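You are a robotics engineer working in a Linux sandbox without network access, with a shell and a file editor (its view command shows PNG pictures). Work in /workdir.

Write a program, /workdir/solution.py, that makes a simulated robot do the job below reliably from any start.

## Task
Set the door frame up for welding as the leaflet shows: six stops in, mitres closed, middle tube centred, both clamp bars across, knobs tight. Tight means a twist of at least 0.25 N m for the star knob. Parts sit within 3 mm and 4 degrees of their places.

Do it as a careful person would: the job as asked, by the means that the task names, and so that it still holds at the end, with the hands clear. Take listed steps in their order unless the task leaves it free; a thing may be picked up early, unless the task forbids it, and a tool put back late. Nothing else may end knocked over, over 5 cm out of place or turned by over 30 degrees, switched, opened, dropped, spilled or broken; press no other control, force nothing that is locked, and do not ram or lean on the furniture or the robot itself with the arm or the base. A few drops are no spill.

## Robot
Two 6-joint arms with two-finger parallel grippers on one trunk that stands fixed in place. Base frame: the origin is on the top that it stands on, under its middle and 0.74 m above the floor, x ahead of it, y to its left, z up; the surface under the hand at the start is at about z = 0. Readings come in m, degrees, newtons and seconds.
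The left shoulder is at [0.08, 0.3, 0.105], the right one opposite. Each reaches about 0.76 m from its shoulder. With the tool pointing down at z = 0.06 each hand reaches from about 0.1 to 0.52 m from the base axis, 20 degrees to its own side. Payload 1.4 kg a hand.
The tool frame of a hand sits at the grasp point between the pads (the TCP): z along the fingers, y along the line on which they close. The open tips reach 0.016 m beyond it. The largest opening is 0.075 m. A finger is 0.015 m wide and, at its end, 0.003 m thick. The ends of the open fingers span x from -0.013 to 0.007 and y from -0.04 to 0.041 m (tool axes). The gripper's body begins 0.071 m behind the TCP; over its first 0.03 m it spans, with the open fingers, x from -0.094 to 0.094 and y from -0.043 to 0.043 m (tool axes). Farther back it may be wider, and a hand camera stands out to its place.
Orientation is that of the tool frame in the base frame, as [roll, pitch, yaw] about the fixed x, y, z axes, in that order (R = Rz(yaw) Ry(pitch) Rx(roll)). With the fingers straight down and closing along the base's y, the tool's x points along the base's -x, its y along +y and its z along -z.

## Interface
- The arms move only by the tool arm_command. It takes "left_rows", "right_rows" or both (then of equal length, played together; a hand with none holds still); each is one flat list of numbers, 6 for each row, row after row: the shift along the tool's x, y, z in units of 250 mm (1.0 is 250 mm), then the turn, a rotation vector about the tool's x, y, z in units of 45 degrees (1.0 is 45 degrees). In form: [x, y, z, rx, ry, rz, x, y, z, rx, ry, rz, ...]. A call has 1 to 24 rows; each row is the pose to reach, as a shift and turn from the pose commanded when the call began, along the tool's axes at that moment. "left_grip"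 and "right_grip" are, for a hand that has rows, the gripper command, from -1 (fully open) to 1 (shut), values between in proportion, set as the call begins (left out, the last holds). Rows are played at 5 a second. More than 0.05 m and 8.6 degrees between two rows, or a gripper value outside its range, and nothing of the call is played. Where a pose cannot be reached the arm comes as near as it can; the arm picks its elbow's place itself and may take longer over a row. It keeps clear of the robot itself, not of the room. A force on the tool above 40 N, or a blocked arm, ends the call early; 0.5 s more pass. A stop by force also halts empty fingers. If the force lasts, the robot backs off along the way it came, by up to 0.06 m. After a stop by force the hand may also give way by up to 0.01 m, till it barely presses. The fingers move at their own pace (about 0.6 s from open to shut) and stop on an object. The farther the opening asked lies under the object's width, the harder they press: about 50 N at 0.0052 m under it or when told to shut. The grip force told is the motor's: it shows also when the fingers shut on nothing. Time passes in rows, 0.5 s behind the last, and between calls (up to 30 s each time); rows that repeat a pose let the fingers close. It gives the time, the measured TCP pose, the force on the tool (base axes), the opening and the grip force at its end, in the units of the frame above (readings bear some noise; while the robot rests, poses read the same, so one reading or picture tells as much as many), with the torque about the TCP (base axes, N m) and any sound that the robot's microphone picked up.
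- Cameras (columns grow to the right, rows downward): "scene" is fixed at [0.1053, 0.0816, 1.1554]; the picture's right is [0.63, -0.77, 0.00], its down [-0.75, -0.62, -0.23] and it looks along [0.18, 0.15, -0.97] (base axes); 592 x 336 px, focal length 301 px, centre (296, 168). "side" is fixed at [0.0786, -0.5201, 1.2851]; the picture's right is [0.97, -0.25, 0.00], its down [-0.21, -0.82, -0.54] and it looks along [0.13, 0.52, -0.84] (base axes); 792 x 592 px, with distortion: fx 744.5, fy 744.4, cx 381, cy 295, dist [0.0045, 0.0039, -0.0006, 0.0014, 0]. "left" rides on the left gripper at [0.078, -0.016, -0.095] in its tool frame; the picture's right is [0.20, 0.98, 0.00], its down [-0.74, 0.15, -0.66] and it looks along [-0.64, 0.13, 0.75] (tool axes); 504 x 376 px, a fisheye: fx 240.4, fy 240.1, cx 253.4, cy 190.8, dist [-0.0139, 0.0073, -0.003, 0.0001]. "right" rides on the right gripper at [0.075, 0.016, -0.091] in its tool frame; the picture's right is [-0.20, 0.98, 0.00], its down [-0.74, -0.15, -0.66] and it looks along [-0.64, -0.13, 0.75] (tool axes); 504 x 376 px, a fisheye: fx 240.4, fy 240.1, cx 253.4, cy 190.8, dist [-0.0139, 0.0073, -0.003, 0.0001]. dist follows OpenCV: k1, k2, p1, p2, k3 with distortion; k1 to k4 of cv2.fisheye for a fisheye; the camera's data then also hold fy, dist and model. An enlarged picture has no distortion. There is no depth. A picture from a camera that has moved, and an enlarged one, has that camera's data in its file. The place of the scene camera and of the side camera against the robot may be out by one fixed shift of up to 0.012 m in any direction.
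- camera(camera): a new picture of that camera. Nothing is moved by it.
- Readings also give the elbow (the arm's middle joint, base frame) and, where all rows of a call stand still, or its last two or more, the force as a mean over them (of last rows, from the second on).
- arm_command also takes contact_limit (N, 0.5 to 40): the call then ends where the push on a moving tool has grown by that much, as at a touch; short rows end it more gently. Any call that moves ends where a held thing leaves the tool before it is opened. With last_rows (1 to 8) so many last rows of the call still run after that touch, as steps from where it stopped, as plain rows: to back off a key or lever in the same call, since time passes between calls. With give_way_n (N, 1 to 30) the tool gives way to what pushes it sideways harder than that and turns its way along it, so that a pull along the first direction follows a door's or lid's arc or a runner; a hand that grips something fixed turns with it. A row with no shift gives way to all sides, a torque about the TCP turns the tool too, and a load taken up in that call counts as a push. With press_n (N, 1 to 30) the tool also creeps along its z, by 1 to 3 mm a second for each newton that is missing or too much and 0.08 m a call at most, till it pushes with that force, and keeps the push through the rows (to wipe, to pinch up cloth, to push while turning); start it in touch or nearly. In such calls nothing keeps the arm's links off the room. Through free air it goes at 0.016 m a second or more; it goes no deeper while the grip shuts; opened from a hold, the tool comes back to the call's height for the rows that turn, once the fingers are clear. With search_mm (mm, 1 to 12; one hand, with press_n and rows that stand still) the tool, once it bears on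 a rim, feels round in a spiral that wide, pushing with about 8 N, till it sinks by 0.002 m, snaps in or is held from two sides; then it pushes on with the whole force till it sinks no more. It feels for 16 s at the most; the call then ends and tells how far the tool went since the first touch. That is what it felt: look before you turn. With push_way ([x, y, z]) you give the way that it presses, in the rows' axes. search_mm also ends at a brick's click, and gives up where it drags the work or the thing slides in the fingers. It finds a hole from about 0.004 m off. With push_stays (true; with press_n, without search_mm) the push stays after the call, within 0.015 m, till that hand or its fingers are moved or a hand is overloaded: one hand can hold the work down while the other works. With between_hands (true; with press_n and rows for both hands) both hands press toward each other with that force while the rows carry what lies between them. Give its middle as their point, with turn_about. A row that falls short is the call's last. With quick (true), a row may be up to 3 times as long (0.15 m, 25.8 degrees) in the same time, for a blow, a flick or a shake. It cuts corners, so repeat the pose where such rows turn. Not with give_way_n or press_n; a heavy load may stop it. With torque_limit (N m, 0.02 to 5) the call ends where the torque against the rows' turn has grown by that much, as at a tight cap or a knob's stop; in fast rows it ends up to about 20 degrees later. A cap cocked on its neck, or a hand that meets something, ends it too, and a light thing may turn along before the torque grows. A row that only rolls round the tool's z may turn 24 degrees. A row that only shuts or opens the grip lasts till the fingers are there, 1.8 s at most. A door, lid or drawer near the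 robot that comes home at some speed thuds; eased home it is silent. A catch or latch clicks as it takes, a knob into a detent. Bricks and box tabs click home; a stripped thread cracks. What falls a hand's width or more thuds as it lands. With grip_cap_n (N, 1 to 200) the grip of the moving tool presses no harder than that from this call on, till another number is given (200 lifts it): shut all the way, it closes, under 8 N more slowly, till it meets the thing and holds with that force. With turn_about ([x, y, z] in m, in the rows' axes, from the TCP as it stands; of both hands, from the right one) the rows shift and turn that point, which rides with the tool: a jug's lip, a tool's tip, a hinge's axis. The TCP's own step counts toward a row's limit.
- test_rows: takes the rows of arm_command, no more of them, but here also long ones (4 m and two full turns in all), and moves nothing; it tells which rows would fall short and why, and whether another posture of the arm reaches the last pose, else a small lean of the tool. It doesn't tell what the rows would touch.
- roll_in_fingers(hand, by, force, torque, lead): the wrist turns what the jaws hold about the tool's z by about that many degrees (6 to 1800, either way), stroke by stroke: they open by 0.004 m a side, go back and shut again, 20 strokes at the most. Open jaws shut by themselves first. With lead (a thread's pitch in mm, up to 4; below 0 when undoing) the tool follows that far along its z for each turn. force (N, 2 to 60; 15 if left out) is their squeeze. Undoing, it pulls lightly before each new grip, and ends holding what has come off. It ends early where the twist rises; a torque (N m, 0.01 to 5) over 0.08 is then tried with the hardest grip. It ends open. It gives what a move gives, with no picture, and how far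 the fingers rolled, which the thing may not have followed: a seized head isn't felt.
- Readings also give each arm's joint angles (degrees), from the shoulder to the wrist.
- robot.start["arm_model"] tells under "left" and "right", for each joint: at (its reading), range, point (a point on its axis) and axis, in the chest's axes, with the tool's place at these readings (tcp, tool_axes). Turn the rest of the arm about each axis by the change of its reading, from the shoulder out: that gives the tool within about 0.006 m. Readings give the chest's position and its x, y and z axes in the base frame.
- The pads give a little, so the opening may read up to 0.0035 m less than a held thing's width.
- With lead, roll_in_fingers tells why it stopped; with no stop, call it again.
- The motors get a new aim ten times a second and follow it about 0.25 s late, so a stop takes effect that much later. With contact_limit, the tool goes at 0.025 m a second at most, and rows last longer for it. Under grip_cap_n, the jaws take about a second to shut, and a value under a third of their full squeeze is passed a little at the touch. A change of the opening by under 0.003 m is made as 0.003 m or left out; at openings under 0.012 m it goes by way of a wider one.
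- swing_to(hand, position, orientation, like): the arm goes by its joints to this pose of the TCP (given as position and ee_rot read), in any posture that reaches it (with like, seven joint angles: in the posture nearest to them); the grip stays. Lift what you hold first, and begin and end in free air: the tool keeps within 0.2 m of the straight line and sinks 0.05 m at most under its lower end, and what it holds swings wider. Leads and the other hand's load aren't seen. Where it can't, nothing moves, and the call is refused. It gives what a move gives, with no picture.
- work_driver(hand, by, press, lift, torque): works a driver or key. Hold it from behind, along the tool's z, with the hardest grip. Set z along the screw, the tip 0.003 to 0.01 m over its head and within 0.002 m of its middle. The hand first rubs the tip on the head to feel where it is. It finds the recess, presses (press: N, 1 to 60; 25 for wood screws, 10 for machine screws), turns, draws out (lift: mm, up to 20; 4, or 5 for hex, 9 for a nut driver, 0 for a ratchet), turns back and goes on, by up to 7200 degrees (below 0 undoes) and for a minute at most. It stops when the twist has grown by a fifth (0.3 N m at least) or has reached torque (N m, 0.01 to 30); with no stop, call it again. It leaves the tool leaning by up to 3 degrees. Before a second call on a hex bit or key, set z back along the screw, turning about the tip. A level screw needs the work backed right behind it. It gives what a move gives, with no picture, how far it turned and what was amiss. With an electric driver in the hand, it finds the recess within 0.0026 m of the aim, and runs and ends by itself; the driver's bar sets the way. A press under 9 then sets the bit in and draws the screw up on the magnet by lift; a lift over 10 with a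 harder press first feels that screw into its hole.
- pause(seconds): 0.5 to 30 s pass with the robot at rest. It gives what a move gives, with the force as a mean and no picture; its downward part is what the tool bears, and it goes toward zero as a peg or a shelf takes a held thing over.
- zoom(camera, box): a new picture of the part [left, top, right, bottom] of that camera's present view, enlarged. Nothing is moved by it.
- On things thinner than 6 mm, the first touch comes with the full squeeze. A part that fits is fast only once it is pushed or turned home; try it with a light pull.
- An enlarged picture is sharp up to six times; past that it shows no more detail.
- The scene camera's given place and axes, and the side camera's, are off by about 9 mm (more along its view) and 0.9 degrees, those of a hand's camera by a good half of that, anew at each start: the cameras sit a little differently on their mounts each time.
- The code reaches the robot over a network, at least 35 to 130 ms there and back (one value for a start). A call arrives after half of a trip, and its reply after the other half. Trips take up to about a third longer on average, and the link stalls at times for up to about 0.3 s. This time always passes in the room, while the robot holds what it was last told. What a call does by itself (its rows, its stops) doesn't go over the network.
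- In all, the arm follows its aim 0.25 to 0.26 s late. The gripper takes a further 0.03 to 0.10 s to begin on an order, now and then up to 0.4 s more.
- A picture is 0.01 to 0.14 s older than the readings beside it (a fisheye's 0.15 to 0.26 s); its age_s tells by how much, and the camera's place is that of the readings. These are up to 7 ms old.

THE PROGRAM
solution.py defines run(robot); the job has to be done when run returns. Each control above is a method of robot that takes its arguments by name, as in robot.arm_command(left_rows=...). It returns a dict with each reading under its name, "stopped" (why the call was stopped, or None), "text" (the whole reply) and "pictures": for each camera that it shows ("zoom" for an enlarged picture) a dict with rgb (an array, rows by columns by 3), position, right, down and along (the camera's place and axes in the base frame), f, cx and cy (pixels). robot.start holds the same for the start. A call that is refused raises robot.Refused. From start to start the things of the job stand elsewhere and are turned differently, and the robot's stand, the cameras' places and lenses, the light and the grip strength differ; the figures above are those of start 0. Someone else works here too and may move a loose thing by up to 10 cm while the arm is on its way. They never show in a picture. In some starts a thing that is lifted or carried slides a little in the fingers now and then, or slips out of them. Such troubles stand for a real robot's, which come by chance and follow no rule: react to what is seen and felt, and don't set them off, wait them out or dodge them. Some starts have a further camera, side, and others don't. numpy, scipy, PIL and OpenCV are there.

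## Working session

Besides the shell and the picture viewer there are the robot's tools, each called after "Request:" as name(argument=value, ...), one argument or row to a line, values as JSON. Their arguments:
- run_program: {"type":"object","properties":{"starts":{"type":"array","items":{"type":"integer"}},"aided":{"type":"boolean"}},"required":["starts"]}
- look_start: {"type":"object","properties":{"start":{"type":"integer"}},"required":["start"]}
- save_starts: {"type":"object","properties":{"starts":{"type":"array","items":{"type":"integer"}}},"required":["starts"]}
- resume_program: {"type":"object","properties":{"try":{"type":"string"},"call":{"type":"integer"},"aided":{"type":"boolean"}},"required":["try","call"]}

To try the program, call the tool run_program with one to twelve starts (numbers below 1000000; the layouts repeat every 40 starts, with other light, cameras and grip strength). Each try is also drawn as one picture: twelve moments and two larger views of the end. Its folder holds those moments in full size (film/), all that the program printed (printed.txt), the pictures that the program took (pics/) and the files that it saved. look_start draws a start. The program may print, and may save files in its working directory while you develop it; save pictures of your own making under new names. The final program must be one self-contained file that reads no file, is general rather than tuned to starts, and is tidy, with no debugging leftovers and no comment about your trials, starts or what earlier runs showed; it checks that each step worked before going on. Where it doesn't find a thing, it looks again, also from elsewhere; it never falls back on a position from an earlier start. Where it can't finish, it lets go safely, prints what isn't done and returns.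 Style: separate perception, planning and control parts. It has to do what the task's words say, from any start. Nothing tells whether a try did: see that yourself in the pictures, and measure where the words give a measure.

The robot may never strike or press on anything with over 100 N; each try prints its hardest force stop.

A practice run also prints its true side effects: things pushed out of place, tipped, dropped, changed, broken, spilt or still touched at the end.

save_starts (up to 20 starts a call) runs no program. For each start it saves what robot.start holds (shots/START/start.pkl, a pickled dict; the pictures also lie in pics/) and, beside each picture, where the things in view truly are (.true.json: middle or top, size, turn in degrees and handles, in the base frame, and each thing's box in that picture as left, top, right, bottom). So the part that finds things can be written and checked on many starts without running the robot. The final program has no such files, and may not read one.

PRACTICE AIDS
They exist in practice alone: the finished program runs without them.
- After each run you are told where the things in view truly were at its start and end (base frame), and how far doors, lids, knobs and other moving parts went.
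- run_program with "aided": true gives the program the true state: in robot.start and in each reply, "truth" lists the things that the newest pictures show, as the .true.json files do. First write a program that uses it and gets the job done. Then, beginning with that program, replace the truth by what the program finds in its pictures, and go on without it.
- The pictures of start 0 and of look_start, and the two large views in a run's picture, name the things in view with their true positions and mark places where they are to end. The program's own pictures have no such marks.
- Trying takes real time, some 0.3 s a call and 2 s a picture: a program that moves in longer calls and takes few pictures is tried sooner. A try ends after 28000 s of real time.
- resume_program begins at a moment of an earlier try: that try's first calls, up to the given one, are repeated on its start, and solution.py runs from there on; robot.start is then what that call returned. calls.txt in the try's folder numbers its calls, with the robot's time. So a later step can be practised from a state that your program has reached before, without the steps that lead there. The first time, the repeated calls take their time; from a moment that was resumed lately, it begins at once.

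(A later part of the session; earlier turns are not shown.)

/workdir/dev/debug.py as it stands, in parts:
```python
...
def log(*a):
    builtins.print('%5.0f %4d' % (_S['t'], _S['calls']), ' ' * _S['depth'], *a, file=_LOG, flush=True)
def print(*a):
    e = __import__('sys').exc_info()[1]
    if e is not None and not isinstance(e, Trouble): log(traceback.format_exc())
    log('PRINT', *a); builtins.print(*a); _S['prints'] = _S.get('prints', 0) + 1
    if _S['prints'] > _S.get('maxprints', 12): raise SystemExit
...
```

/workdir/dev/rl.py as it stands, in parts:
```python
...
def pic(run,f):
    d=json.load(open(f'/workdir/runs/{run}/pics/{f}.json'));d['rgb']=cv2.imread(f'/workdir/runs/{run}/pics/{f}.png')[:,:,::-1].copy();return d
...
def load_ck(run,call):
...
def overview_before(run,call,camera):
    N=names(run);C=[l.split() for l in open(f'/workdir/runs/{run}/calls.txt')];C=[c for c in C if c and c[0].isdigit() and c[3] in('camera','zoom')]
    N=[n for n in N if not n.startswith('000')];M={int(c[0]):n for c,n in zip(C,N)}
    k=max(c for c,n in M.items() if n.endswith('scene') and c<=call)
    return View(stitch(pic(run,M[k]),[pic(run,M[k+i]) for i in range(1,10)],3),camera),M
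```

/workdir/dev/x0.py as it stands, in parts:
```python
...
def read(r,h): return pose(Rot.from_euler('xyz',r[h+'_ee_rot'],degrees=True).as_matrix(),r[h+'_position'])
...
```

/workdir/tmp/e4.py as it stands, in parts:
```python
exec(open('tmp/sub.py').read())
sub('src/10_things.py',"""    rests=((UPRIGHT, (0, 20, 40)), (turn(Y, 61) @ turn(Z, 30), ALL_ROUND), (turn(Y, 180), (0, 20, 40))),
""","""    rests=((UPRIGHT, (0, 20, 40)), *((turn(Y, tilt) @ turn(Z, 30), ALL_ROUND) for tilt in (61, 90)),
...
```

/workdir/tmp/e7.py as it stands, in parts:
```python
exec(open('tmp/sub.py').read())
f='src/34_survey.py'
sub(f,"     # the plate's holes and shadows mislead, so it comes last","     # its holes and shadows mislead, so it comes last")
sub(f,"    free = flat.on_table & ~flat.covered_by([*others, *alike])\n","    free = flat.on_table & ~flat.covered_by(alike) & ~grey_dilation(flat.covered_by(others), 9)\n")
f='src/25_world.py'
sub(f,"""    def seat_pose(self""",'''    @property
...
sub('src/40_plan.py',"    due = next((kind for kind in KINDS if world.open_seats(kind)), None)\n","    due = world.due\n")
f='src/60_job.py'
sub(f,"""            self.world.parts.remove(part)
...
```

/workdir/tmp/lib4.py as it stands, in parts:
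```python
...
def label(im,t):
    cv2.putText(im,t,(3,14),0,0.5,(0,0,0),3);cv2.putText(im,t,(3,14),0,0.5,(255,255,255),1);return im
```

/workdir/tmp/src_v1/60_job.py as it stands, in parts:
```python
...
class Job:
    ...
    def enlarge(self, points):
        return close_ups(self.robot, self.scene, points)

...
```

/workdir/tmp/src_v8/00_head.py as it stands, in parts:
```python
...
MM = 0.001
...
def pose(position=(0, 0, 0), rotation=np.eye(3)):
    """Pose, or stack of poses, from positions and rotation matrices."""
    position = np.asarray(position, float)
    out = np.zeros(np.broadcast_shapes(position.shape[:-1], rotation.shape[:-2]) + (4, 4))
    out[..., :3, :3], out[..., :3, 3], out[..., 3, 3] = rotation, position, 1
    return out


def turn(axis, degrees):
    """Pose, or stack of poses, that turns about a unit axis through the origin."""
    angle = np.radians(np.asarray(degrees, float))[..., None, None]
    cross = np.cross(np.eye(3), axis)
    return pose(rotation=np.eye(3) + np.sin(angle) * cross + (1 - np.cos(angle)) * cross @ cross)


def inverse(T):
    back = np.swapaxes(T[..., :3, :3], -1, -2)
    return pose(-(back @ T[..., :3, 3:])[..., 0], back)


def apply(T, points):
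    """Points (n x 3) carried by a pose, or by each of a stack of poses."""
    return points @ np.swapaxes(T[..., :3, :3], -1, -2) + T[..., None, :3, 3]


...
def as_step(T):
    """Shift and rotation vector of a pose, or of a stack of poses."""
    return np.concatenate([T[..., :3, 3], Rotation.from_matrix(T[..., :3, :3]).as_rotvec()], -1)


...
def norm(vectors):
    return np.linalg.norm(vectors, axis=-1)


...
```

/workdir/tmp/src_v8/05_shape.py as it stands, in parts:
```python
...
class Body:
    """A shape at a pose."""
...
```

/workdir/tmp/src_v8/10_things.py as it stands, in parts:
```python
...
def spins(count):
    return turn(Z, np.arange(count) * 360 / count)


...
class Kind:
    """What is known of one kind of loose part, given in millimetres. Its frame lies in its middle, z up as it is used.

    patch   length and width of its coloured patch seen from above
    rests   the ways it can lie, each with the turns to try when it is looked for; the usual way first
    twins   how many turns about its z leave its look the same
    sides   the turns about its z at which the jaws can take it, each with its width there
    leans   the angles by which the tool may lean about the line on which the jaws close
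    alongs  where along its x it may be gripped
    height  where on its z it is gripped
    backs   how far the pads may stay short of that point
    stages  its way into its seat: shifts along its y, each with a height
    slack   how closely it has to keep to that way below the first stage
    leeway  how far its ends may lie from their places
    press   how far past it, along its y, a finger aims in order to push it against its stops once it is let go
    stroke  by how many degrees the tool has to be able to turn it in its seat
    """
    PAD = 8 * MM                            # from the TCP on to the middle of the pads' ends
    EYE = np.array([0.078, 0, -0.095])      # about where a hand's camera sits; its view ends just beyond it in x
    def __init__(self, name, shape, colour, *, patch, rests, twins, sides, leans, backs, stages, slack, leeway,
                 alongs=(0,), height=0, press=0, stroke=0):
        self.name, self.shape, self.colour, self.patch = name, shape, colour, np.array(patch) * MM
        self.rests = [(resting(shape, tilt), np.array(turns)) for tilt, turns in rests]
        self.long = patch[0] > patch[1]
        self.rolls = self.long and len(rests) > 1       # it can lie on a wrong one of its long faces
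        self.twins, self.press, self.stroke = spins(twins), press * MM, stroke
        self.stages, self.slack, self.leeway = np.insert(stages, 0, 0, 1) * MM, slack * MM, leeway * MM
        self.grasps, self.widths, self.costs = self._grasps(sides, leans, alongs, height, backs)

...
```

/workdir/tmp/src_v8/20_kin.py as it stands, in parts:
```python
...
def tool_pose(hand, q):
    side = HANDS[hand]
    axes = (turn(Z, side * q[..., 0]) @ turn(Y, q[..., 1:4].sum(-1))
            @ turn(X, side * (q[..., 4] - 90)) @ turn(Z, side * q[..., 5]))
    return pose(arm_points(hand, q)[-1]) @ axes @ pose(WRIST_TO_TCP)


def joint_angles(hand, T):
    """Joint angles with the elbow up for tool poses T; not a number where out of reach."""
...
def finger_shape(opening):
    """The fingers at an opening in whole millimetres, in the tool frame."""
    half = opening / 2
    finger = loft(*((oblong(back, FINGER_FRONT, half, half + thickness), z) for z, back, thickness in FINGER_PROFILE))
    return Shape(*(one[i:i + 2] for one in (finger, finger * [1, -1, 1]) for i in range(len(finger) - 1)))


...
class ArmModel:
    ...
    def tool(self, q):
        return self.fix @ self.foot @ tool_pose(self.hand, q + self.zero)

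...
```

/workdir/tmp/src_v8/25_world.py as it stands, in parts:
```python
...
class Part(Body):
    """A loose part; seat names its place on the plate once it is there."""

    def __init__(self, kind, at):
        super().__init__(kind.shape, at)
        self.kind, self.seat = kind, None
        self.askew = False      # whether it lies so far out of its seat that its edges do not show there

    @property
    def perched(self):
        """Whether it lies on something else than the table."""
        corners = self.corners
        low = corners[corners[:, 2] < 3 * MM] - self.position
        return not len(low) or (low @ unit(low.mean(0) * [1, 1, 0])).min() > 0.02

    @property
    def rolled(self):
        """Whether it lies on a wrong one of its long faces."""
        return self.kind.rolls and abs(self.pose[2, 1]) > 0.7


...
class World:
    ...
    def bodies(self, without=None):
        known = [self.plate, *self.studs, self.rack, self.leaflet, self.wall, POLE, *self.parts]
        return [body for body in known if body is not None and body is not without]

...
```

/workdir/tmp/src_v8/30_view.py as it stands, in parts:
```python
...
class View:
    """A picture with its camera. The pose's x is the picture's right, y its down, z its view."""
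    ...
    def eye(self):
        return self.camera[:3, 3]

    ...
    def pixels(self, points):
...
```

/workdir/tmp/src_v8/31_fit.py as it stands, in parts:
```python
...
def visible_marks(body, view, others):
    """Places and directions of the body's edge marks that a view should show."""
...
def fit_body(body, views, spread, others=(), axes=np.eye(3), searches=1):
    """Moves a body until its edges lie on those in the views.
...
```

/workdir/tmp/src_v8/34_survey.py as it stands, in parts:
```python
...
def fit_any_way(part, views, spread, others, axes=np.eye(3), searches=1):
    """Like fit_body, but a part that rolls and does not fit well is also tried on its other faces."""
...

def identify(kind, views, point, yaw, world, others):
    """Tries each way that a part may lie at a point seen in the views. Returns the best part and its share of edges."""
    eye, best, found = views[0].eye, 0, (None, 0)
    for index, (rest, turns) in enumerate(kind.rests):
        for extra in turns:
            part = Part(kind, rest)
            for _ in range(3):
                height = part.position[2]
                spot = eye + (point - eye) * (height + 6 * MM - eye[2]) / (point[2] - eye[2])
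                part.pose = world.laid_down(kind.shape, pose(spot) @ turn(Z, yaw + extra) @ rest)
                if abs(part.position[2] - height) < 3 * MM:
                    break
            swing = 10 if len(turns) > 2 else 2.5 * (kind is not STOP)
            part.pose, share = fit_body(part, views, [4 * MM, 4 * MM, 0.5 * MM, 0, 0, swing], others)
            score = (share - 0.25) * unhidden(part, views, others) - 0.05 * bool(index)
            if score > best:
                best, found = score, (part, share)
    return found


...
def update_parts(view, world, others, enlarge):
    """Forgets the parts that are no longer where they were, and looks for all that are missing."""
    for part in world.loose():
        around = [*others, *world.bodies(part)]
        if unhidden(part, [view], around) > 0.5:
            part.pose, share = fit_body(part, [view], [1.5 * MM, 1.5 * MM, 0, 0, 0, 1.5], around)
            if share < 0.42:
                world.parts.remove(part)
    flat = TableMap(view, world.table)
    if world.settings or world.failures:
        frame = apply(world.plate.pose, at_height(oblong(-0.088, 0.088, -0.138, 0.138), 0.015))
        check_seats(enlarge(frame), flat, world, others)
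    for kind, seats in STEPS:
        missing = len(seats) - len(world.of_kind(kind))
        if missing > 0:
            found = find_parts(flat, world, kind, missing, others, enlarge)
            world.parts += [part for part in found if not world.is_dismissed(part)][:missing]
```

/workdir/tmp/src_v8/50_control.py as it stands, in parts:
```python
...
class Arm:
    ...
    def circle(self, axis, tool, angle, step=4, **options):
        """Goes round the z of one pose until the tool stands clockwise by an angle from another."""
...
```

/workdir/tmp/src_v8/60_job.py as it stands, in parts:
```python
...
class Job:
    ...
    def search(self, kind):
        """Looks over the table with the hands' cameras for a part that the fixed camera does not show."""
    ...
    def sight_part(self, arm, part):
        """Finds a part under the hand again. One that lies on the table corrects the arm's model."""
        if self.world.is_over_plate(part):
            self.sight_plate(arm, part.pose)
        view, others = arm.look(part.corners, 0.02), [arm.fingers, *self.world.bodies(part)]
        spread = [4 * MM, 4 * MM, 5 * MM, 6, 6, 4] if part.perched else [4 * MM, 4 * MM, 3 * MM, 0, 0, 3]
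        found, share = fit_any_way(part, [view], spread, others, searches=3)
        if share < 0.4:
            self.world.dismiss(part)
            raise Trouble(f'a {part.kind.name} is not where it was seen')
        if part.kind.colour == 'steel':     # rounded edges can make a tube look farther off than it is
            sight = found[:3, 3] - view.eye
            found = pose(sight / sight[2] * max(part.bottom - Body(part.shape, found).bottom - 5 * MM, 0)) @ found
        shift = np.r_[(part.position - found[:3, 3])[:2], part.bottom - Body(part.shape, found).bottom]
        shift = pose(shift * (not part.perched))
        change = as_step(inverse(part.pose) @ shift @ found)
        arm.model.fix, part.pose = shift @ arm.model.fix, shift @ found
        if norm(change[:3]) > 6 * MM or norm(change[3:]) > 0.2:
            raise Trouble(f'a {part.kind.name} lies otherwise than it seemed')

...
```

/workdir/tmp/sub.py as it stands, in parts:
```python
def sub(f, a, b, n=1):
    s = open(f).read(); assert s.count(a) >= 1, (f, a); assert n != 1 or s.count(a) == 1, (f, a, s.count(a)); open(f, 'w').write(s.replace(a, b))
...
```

```bash
cd /workdir; cat > tmp/ed.py <<'E'
exec(open('/workdir/tmp/sub.py').read())
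sub('src/10_things.py',"    height  where on its z it is gripped\n","    height  where on its z it has its core, the middle of its coloured body, by which it is gripped\n")
sub('src/10_things.py',"self.twins, self.press, self.stroke = spins(twins), press * MM, stroke","self.twins, self.core, self.press, self.stroke = spins(twins), height * MM * Z, press * MM, stroke")
sub('src/25_world.py','''    @property
    def perched(self):''','''    @property
    def core(self):
        return apply(self.pose, self.kind.core[None])[0]

    @property
    def perched(self):''')
sub('src/34_survey.py','''def identify(kind''','''def fit_anew(part, view, others):
    """Looks farther round for a part on the table, and for a round one in each of the ways that it may lie."""
    kind, spread = part.kind, [8 * MM, 8 * MM, 6 * MM, 0, 0, 8]
    fits = [fit_any_way(part, [view], spread, others, searches=5)]
    for rest, turns in () if kind.long else kind.rests:
        for way in turn(Z, turns) @ rest:
            start = pose((part.core - Part(kind, way).core) * [1, 1, 0]) @ way
            place, share = fit_body(Part(kind, start), [view], spread, others, searches=2)
            fits.append((place, share - 0.08))
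    return max(fits, key=lambda fit: fit[1])


def identify(kind''')
sub('src/34_survey.py','''            part.pose, share = fit_body(part, [view], [1.5 * MM, 1.5 * MM, 0, 0, 0, 1.5], around)
            if share < 0.42:
                world.parts.remove(part)
''','''            place, share = fit_body(part, [view], [1.5 * MM, 1.5 * MM, 0, 0, 0, 1.5], around)
            if share < 0.42:    # it may have rolled a little, or be known only from a hand's camera
                views = enlarge(part.corners)
                place, share = fit_any_way(part, views, [5 * MM, 5 * MM, 0, 0, 0, 4], around, searches=3)
                if share < 0.5:
                    world.parts.remove(part)
            part.pose = place
''')
sub('src/60_job.py','''        found, share = fit_any_way(part, [view], spread, others, searches=3)
        if share < 0.4:
''','''        found, share = fit_any_way(part, [view], spread, others, searches=3)
        if share < 0.5 and not part.perched:
            anew = fit_anew(part, view, others)
            found, share = anew if anew[1] > 0.5 else (found, share)
        if share < 0.4:
''')
sub('src/60_job.py','''        shift = np.r_[(part.position - found[:3, 3])[:2], part.bottom - Body(part.shape, found).bottom]
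        shift = pose(shift * (not part.perched))
''','''        seen = Part(part.kind, found)
        shift = pose(np.r_[(part.core - seen.core)[:2], part.bottom - seen.bottom] * (not part.perched))
''')
E
python3 tmp/ed.py; awk 'length>120' src/*.py; ./b.sh
cat > tmp/th.py <<'E'
# replay hand sightings offline: th.py RUN:CALL ... (call of the zoom)
exec(open('/workdir/dev/rl.py').read())
import re
np.set_printoptions(linewidth=200,suppress=True,precision=1)
ims=[]
def over(view,body,others,txt):
    im=view.rgb[:,:,::-1].copy();k=400/max(im.shape);im=cv2.resize(im,None,fx=k,fy=k,interpolation=cv2.INTER_AREA);out=np.zeros((400,400,3),np.uint8);out[:im.shape[0],:im.shape[1]]=im[:400,:400]
    for p in view.pixels(visible_marks(body,view,others)[0])*k: cv2.circle(out,tuple(p.round().astype(int).tolist()),1,(0,0,255),-1)
    return label(out,txt)
for a in sys.argv[1:]:
    run,call=a.split(':');call=int(call)
    ck=max(c for c in (int(f.split('ck_')[1][:-4]) for f in glob.glob(f'/workdir/runs/{run}/ck_*.pkl')) if c<call)
    w,ms,st=load_ck(run,ck);v,M=overview_before(run,ck,st['scene'])
    line=[l for l in open(f'/workdir/runs/{run}/log.txt') if ' move ' in l and int(l.split()[1])<call][-1]
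    hand=line.split()[3];at=np.array(re.search(r'at \[([^\]]*)\]',line)[1].split(),float)*MM
    part=min(w.parts,key=lambda p:norm(p.position-at));m=ms[hand];m.fix=np.eye(4)
    A=st['arms'][hand][0];mount=inverse(tool_pose(hand,A['first_posture']))@View(dict(st['pics'][hand],rgb=np.zeros((2,2,3)))).given
    P=pic(run,M[call]);q=joint_angles(hand,View(P).given@inverse(mount));tool=m.tool(q);view=View(P,tool@m.mount)
    others=[Body(finger_shape(40),tool),*w.bodies(part)];t0=time.process_time()
    f0,s0=fit_any_way(part,[view],[4*MM,4*MM,3*MM,0,0,3],others,searches=3)
    f,s=fit_anew(part,view,others);ch=as_step(inverse(part.pose)@f)
    print(a,part.kind.name,'perched',part.perched,'first %.2f anew %.2f'%(s0,s),'core moved',(Part(part.kind,f).core-part.core)*1e3,'turn %.0f'%np.degrees(norm(ch[3:])),'cpu %.1f'%(time.process_time()-t0))
    ims.append(over(view,Body(part.shape,f),others,'%s %.2f>%.2f'%(a[4:],s0,s)))
ims+=[ims[0]*0]*(-len(ims)%4)
cv2.imwrite('/workdir/tmp/t.png',np.vstack([np.hstack(ims[i:i+4]) for i in range(0,len(ims),4)]))
E
python3 tmp/th.py 046_start98:537 046_start98:588 046_start98:933 046_start98:1064 046_start98:1307 039_start45:347 039_start74:137 039_start77:382 043_start154:511 043_start81:317 046_start102:600 045_start44:1193 045_start97:734 043_start85:848 042_start70:545 042_start66:653
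```

```text
2530 solution.py
046_start98:537 stop perched False first 0.39 anew 0.59 core moved [-1.3 -0.8  1.3] turn 180 cpu 4.6
046_start98:588 stop perched False first 0.39 anew 0.55 core moved [-2.4 -1.9  0.5] turn 179 cpu 4.1
046_start98:933 stop perched False first 0.14 anew 0.55 core moved [ 0.8 -6.1 11.5] turn 2 cpu 3.7
046_start98:1064 stop perched False first 0.15 anew 0.45 core moved [ 1.5 -6.2 11.3] turn 2 cpu 3.0
046_start98:1307 stop perched False first 0.14 anew 0.52 core moved [ 1.6 -5.4 11.3] turn 3 cpu 2.8
039_start45:347 stop perched False first 0.34 anew 0.45 core moved [-1.2 -3.5 -0.7] turn 11 cpu 4.4
039_start74:137 stop perched True first 0.37 anew 0.67 core moved [ 0.3 -2.7 -2.6] turn 179 cpu 4.6
039_start77:382 stop perched False first 0.39 anew 0.41 core moved [-4.6 -5.2  7.5] turn 2 cpu 4.3
043_start154:511 stop perched False first 0.39 anew 0.51 core moved [ 0.8 -2.1 -1.5] turn 11 cpu 4.3
043_start81:317 stop perched False first 0.41 anew 0.48 core moved [-3.8 -2.5  5. ] turn 8 cpu 4.3
046_start102:600 stop perched False first 0.45 anew 0.48 core moved [-5.4 -8.8  6.6] turn 0 cpu 4.1
045_start44:1193 star knob perched False first 0.49 anew 0.48 core moved [-1.  -4.3  5.5] turn 0 cpu 8.2
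045_start97:734 stop perched False first 0.04 anew 0.11 core moved [13.3 -1.8  0.9] turn 0 cpu 3.6
043_start85:848 middle tube perched False first 0.23 anew 0.32 core moved [12.9  4.2  1.1] turn 5 cpu 0.9
042_start70:545 long tube perched False first 0.17 anew 0.29 core moved [-18.3   2.4   1.3] turn 11 cpu 2.5
042_start66:653 short tube perched False first 0.16 anew 0.15 core moved [-15.9   3.9   4.2] turn 9 cpu 2.5
```

View /workdir/tmp/t.png

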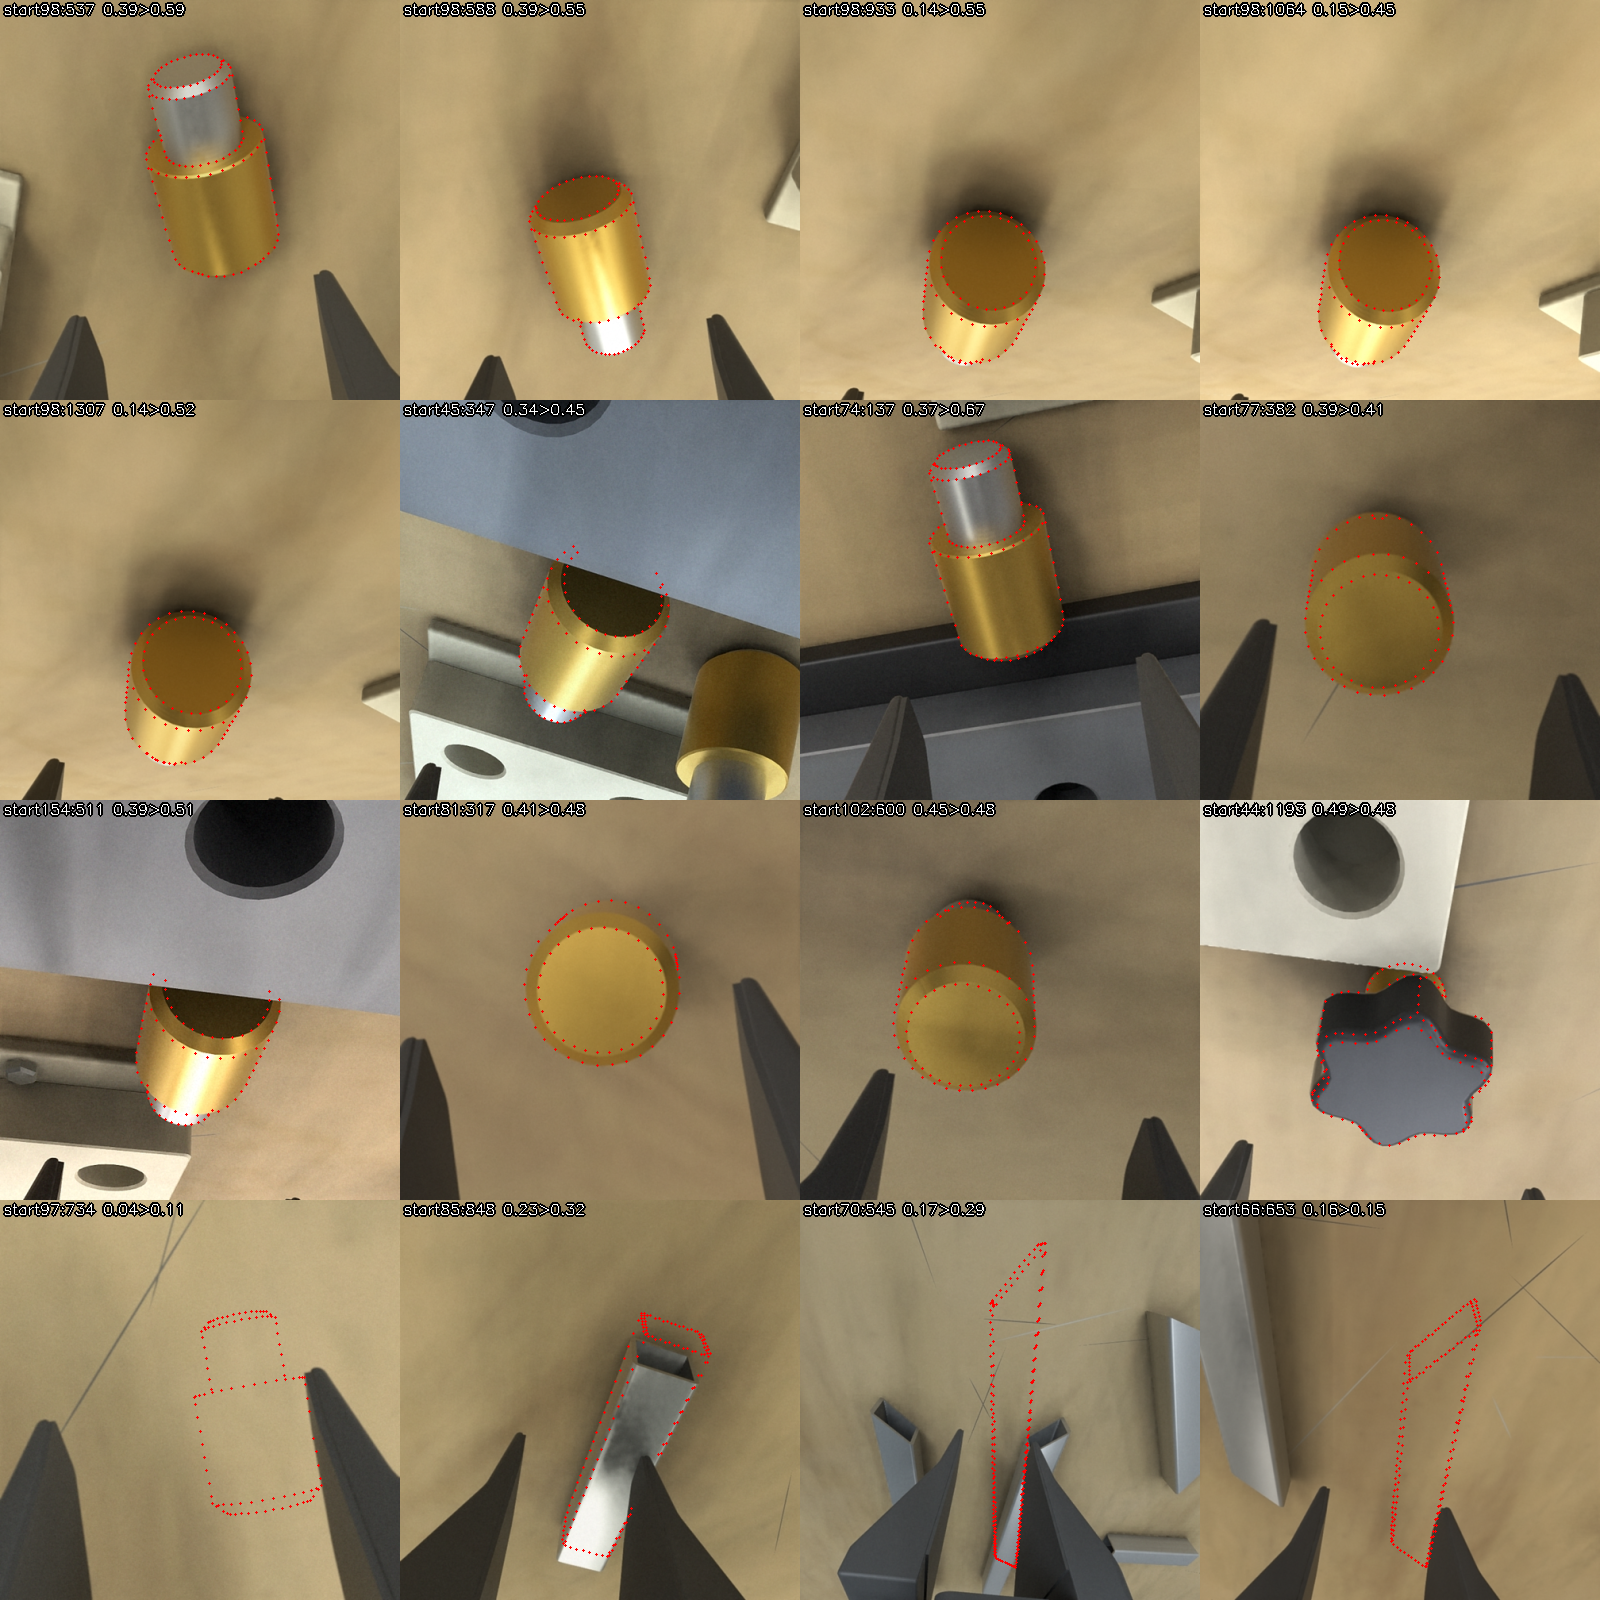

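```bash
cd /workdir && wc -l src/*.py && diff -u tmp/src_v8 src | head -200
```

```text
   106 src/00_head.py
   126 src/05_shape.py
   161 src/10_things.py
   140 src/20_kin.py
   139 src/25_world.py
   103 src/30_view.py
   125 src/31_fit.py
   100 src/32_plate.py
   249 src/34_survey.py
   411 src/40_plan.py
   290 src/50_control.py
   411 src/60_job.py
  2361 total
diff -u tmp/src_v8/10_things.py src/10_things.py
--- tmp/src_v8/10_things.py	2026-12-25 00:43:30.576949047 +0000
+++ src/10_things.py	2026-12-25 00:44:25.701968757 +0000
@@ -72,7 +72,7 @@
     sides   the turns about its z at which the jaws can take it, each with its width there
     leans   the angles by which the tool may lean about the line on which the jaws close
     alongs  where along its x it may be gripped
-    height  where on its z it is gripped
+    height  where on its z it has its core, the middle of its coloured body, by which it is gripped
     backs   how far the pads may stay short of that point
     stages  its way into its seat: shifts along its y, each with a height
     slack   how closely it has to keep to that way below the first stage
@@ -89,7 +89,7 @@
         self.rests = [(resting(shape, tilt), np.array(turns)) for tilt, turns in rests]
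         self.long = patch[0] > patch[1]
         self.rolls = self.long and len(rests) > 1       # it can lie on a wrong one of its long faces
-        self.twins, self.press, self.stroke = spins(twins), press * MM, stroke
+        self.twins, self.core, self.press, self.stroke = spins(twins), height * MM * Z, press * MM, stroke
         self.stages, self.slack, self.leeway = np.insert(stages, 0, 0, 1) * MM, slack * MM, leeway * MM
         self.grasps, self.widths, self.costs = self._grasps(sides, leans, alongs, height, backs)
 
diff -u tmp/src_v8/25_world.py src/25_world.py
--- tmp/src_v8/25_world.py	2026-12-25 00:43:30.576998222 +0000
+++ src/25_world.py	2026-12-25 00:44:25.702427360 +0000
@@ -11,6 +11,10 @@
         self.askew = False      # whether it lies so far out of its seat that its edges do not show there
 
     @property
+    def core(self):
+        return apply(self.pose, self.kind.core[None])[0]
+
+    @property
     def perched(self):
         """Whether it lies on something else than the table."""
         corners = self.corners
diff -u tmp/src_v8/34_survey.py src/34_survey.py
--- tmp/src_v8/34_survey.py	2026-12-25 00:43:30.577019445 +0000
+++ src/34_survey.py	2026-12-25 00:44:25.702803373 +0000
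@@ -116,6 +116,18 @@
     return best
 
 
+def fit_anew(part, view, others):
+    """Looks farther round for a part on the table, and for a round one in each of the ways that it may lie."""
+    kind, spread = part.kind, [8 * MM, 8 * MM, 6 * MM, 0, 0, 8]
+    fits = [fit_any_way(part, [view], spread, others, searches=5)]
+    for rest, turns in () if kind.long else kind.rests:
+        for way in turn(Z, turns) @ rest:
+            start = pose((part.core - Part(kind, way).core) * [1, 1, 0]) @ way
+            place, share = fit_body(Part(kind, start), [view], spread, others, searches=2)
+            fits.append((place, share - 0.08))
+    return max(fits, key=lambda fit: fit[1])
+
+
 def identify(kind, views, point, yaw, world, others):
     """Tries each way that a part may lie at a point seen in the views. Returns the best part and its share of edges."""
     eye, best, found = views[0].eye, 0, (None, 0)
@@ -217,9 +229,13 @@
     for part in world.loose():
         around = [*others, *world.bodies(part)]
         if unhidden(part, [view], around) > 0.5:
-            part.pose, share = fit_body(part, [view], [1.5 * MM, 1.5 * MM, 0, 0, 0, 1.5], around)
-            if share < 0.42:
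-                world.parts.remove(part)
+            place, share = fit_body(part, [view], [1.5 * MM, 1.5 * MM, 0, 0, 0, 1.5], around)
+            if share < 0.42:    # it may have rolled a little, or be known only from a hand's camera
+                views = enlarge(part.corners)
+                place, share = fit_any_way(part, views, [5 * MM, 5 * MM, 0, 0, 0, 4], around, searches=3)
+                if share < 0.5:
+                    world.parts.remove(part)
+            part.pose = place
     flat = TableMap(view, world.table)
     if world.settings or world.failures:
         frame = apply(world.plate.pose, at_height(oblong(-0.088, 0.088, -0.138, 0.138), 0.015))
diff -u tmp/src_v8/60_job.py src/60_job.py
--- tmp/src_v8/60_job.py	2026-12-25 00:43:30.577115929 +0000
+++ src/60_job.py	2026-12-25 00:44:25.703443415 +0000
@@ -134,14 +134,17 @@
         view, others = arm.look(part.corners, 0.02), [arm.fingers, *self.world.bodies(part)]
         spread = [4 * MM, 4 * MM, 5 * MM, 6, 6, 4] if part.perched else [4 * MM, 4 * MM, 3 * MM, 0, 0, 3]
         found, share = fit_any_way(part, [view], spread, others, searches=3)
+        if share < 0.5 and not part.perched:
+            anew = fit_anew(part, view, others)
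+            found, share = anew if anew[1] > 0.5 else (found, share)
         if share < 0.4:
             self.world.dismiss(part)
             raise Trouble(f'a {part.kind.name} is not where it was seen')
         if part.kind.colour == 'steel':     # rounded edges can make a tube look farther off than it is
             sight = found[:3, 3] - view.eye
             found = pose(sight / sight[2] * max(part.bottom - Body(part.shape, found).bottom - 5 * MM, 0)) @ found
-        shift = np.r_[(part.position - found[:3, 3])[:2], part.bottom - Body(part.shape, found).bottom]
-        shift = pose(shift * (not part.perched))
+        seen = Part(part.kind, found)
+        shift = pose(np.r_[(part.core - seen.core)[:2], part.bottom - seen.bottom] * (not part.perched))
         change = as_step(inverse(part.pose) @ shift @ found)
         arm.model.fix, part.pose = shift @ arm.model.fix, shift @ found
         if norm(change[:3]) > 6 * MM or norm(change[3:]) > 0.2:
```

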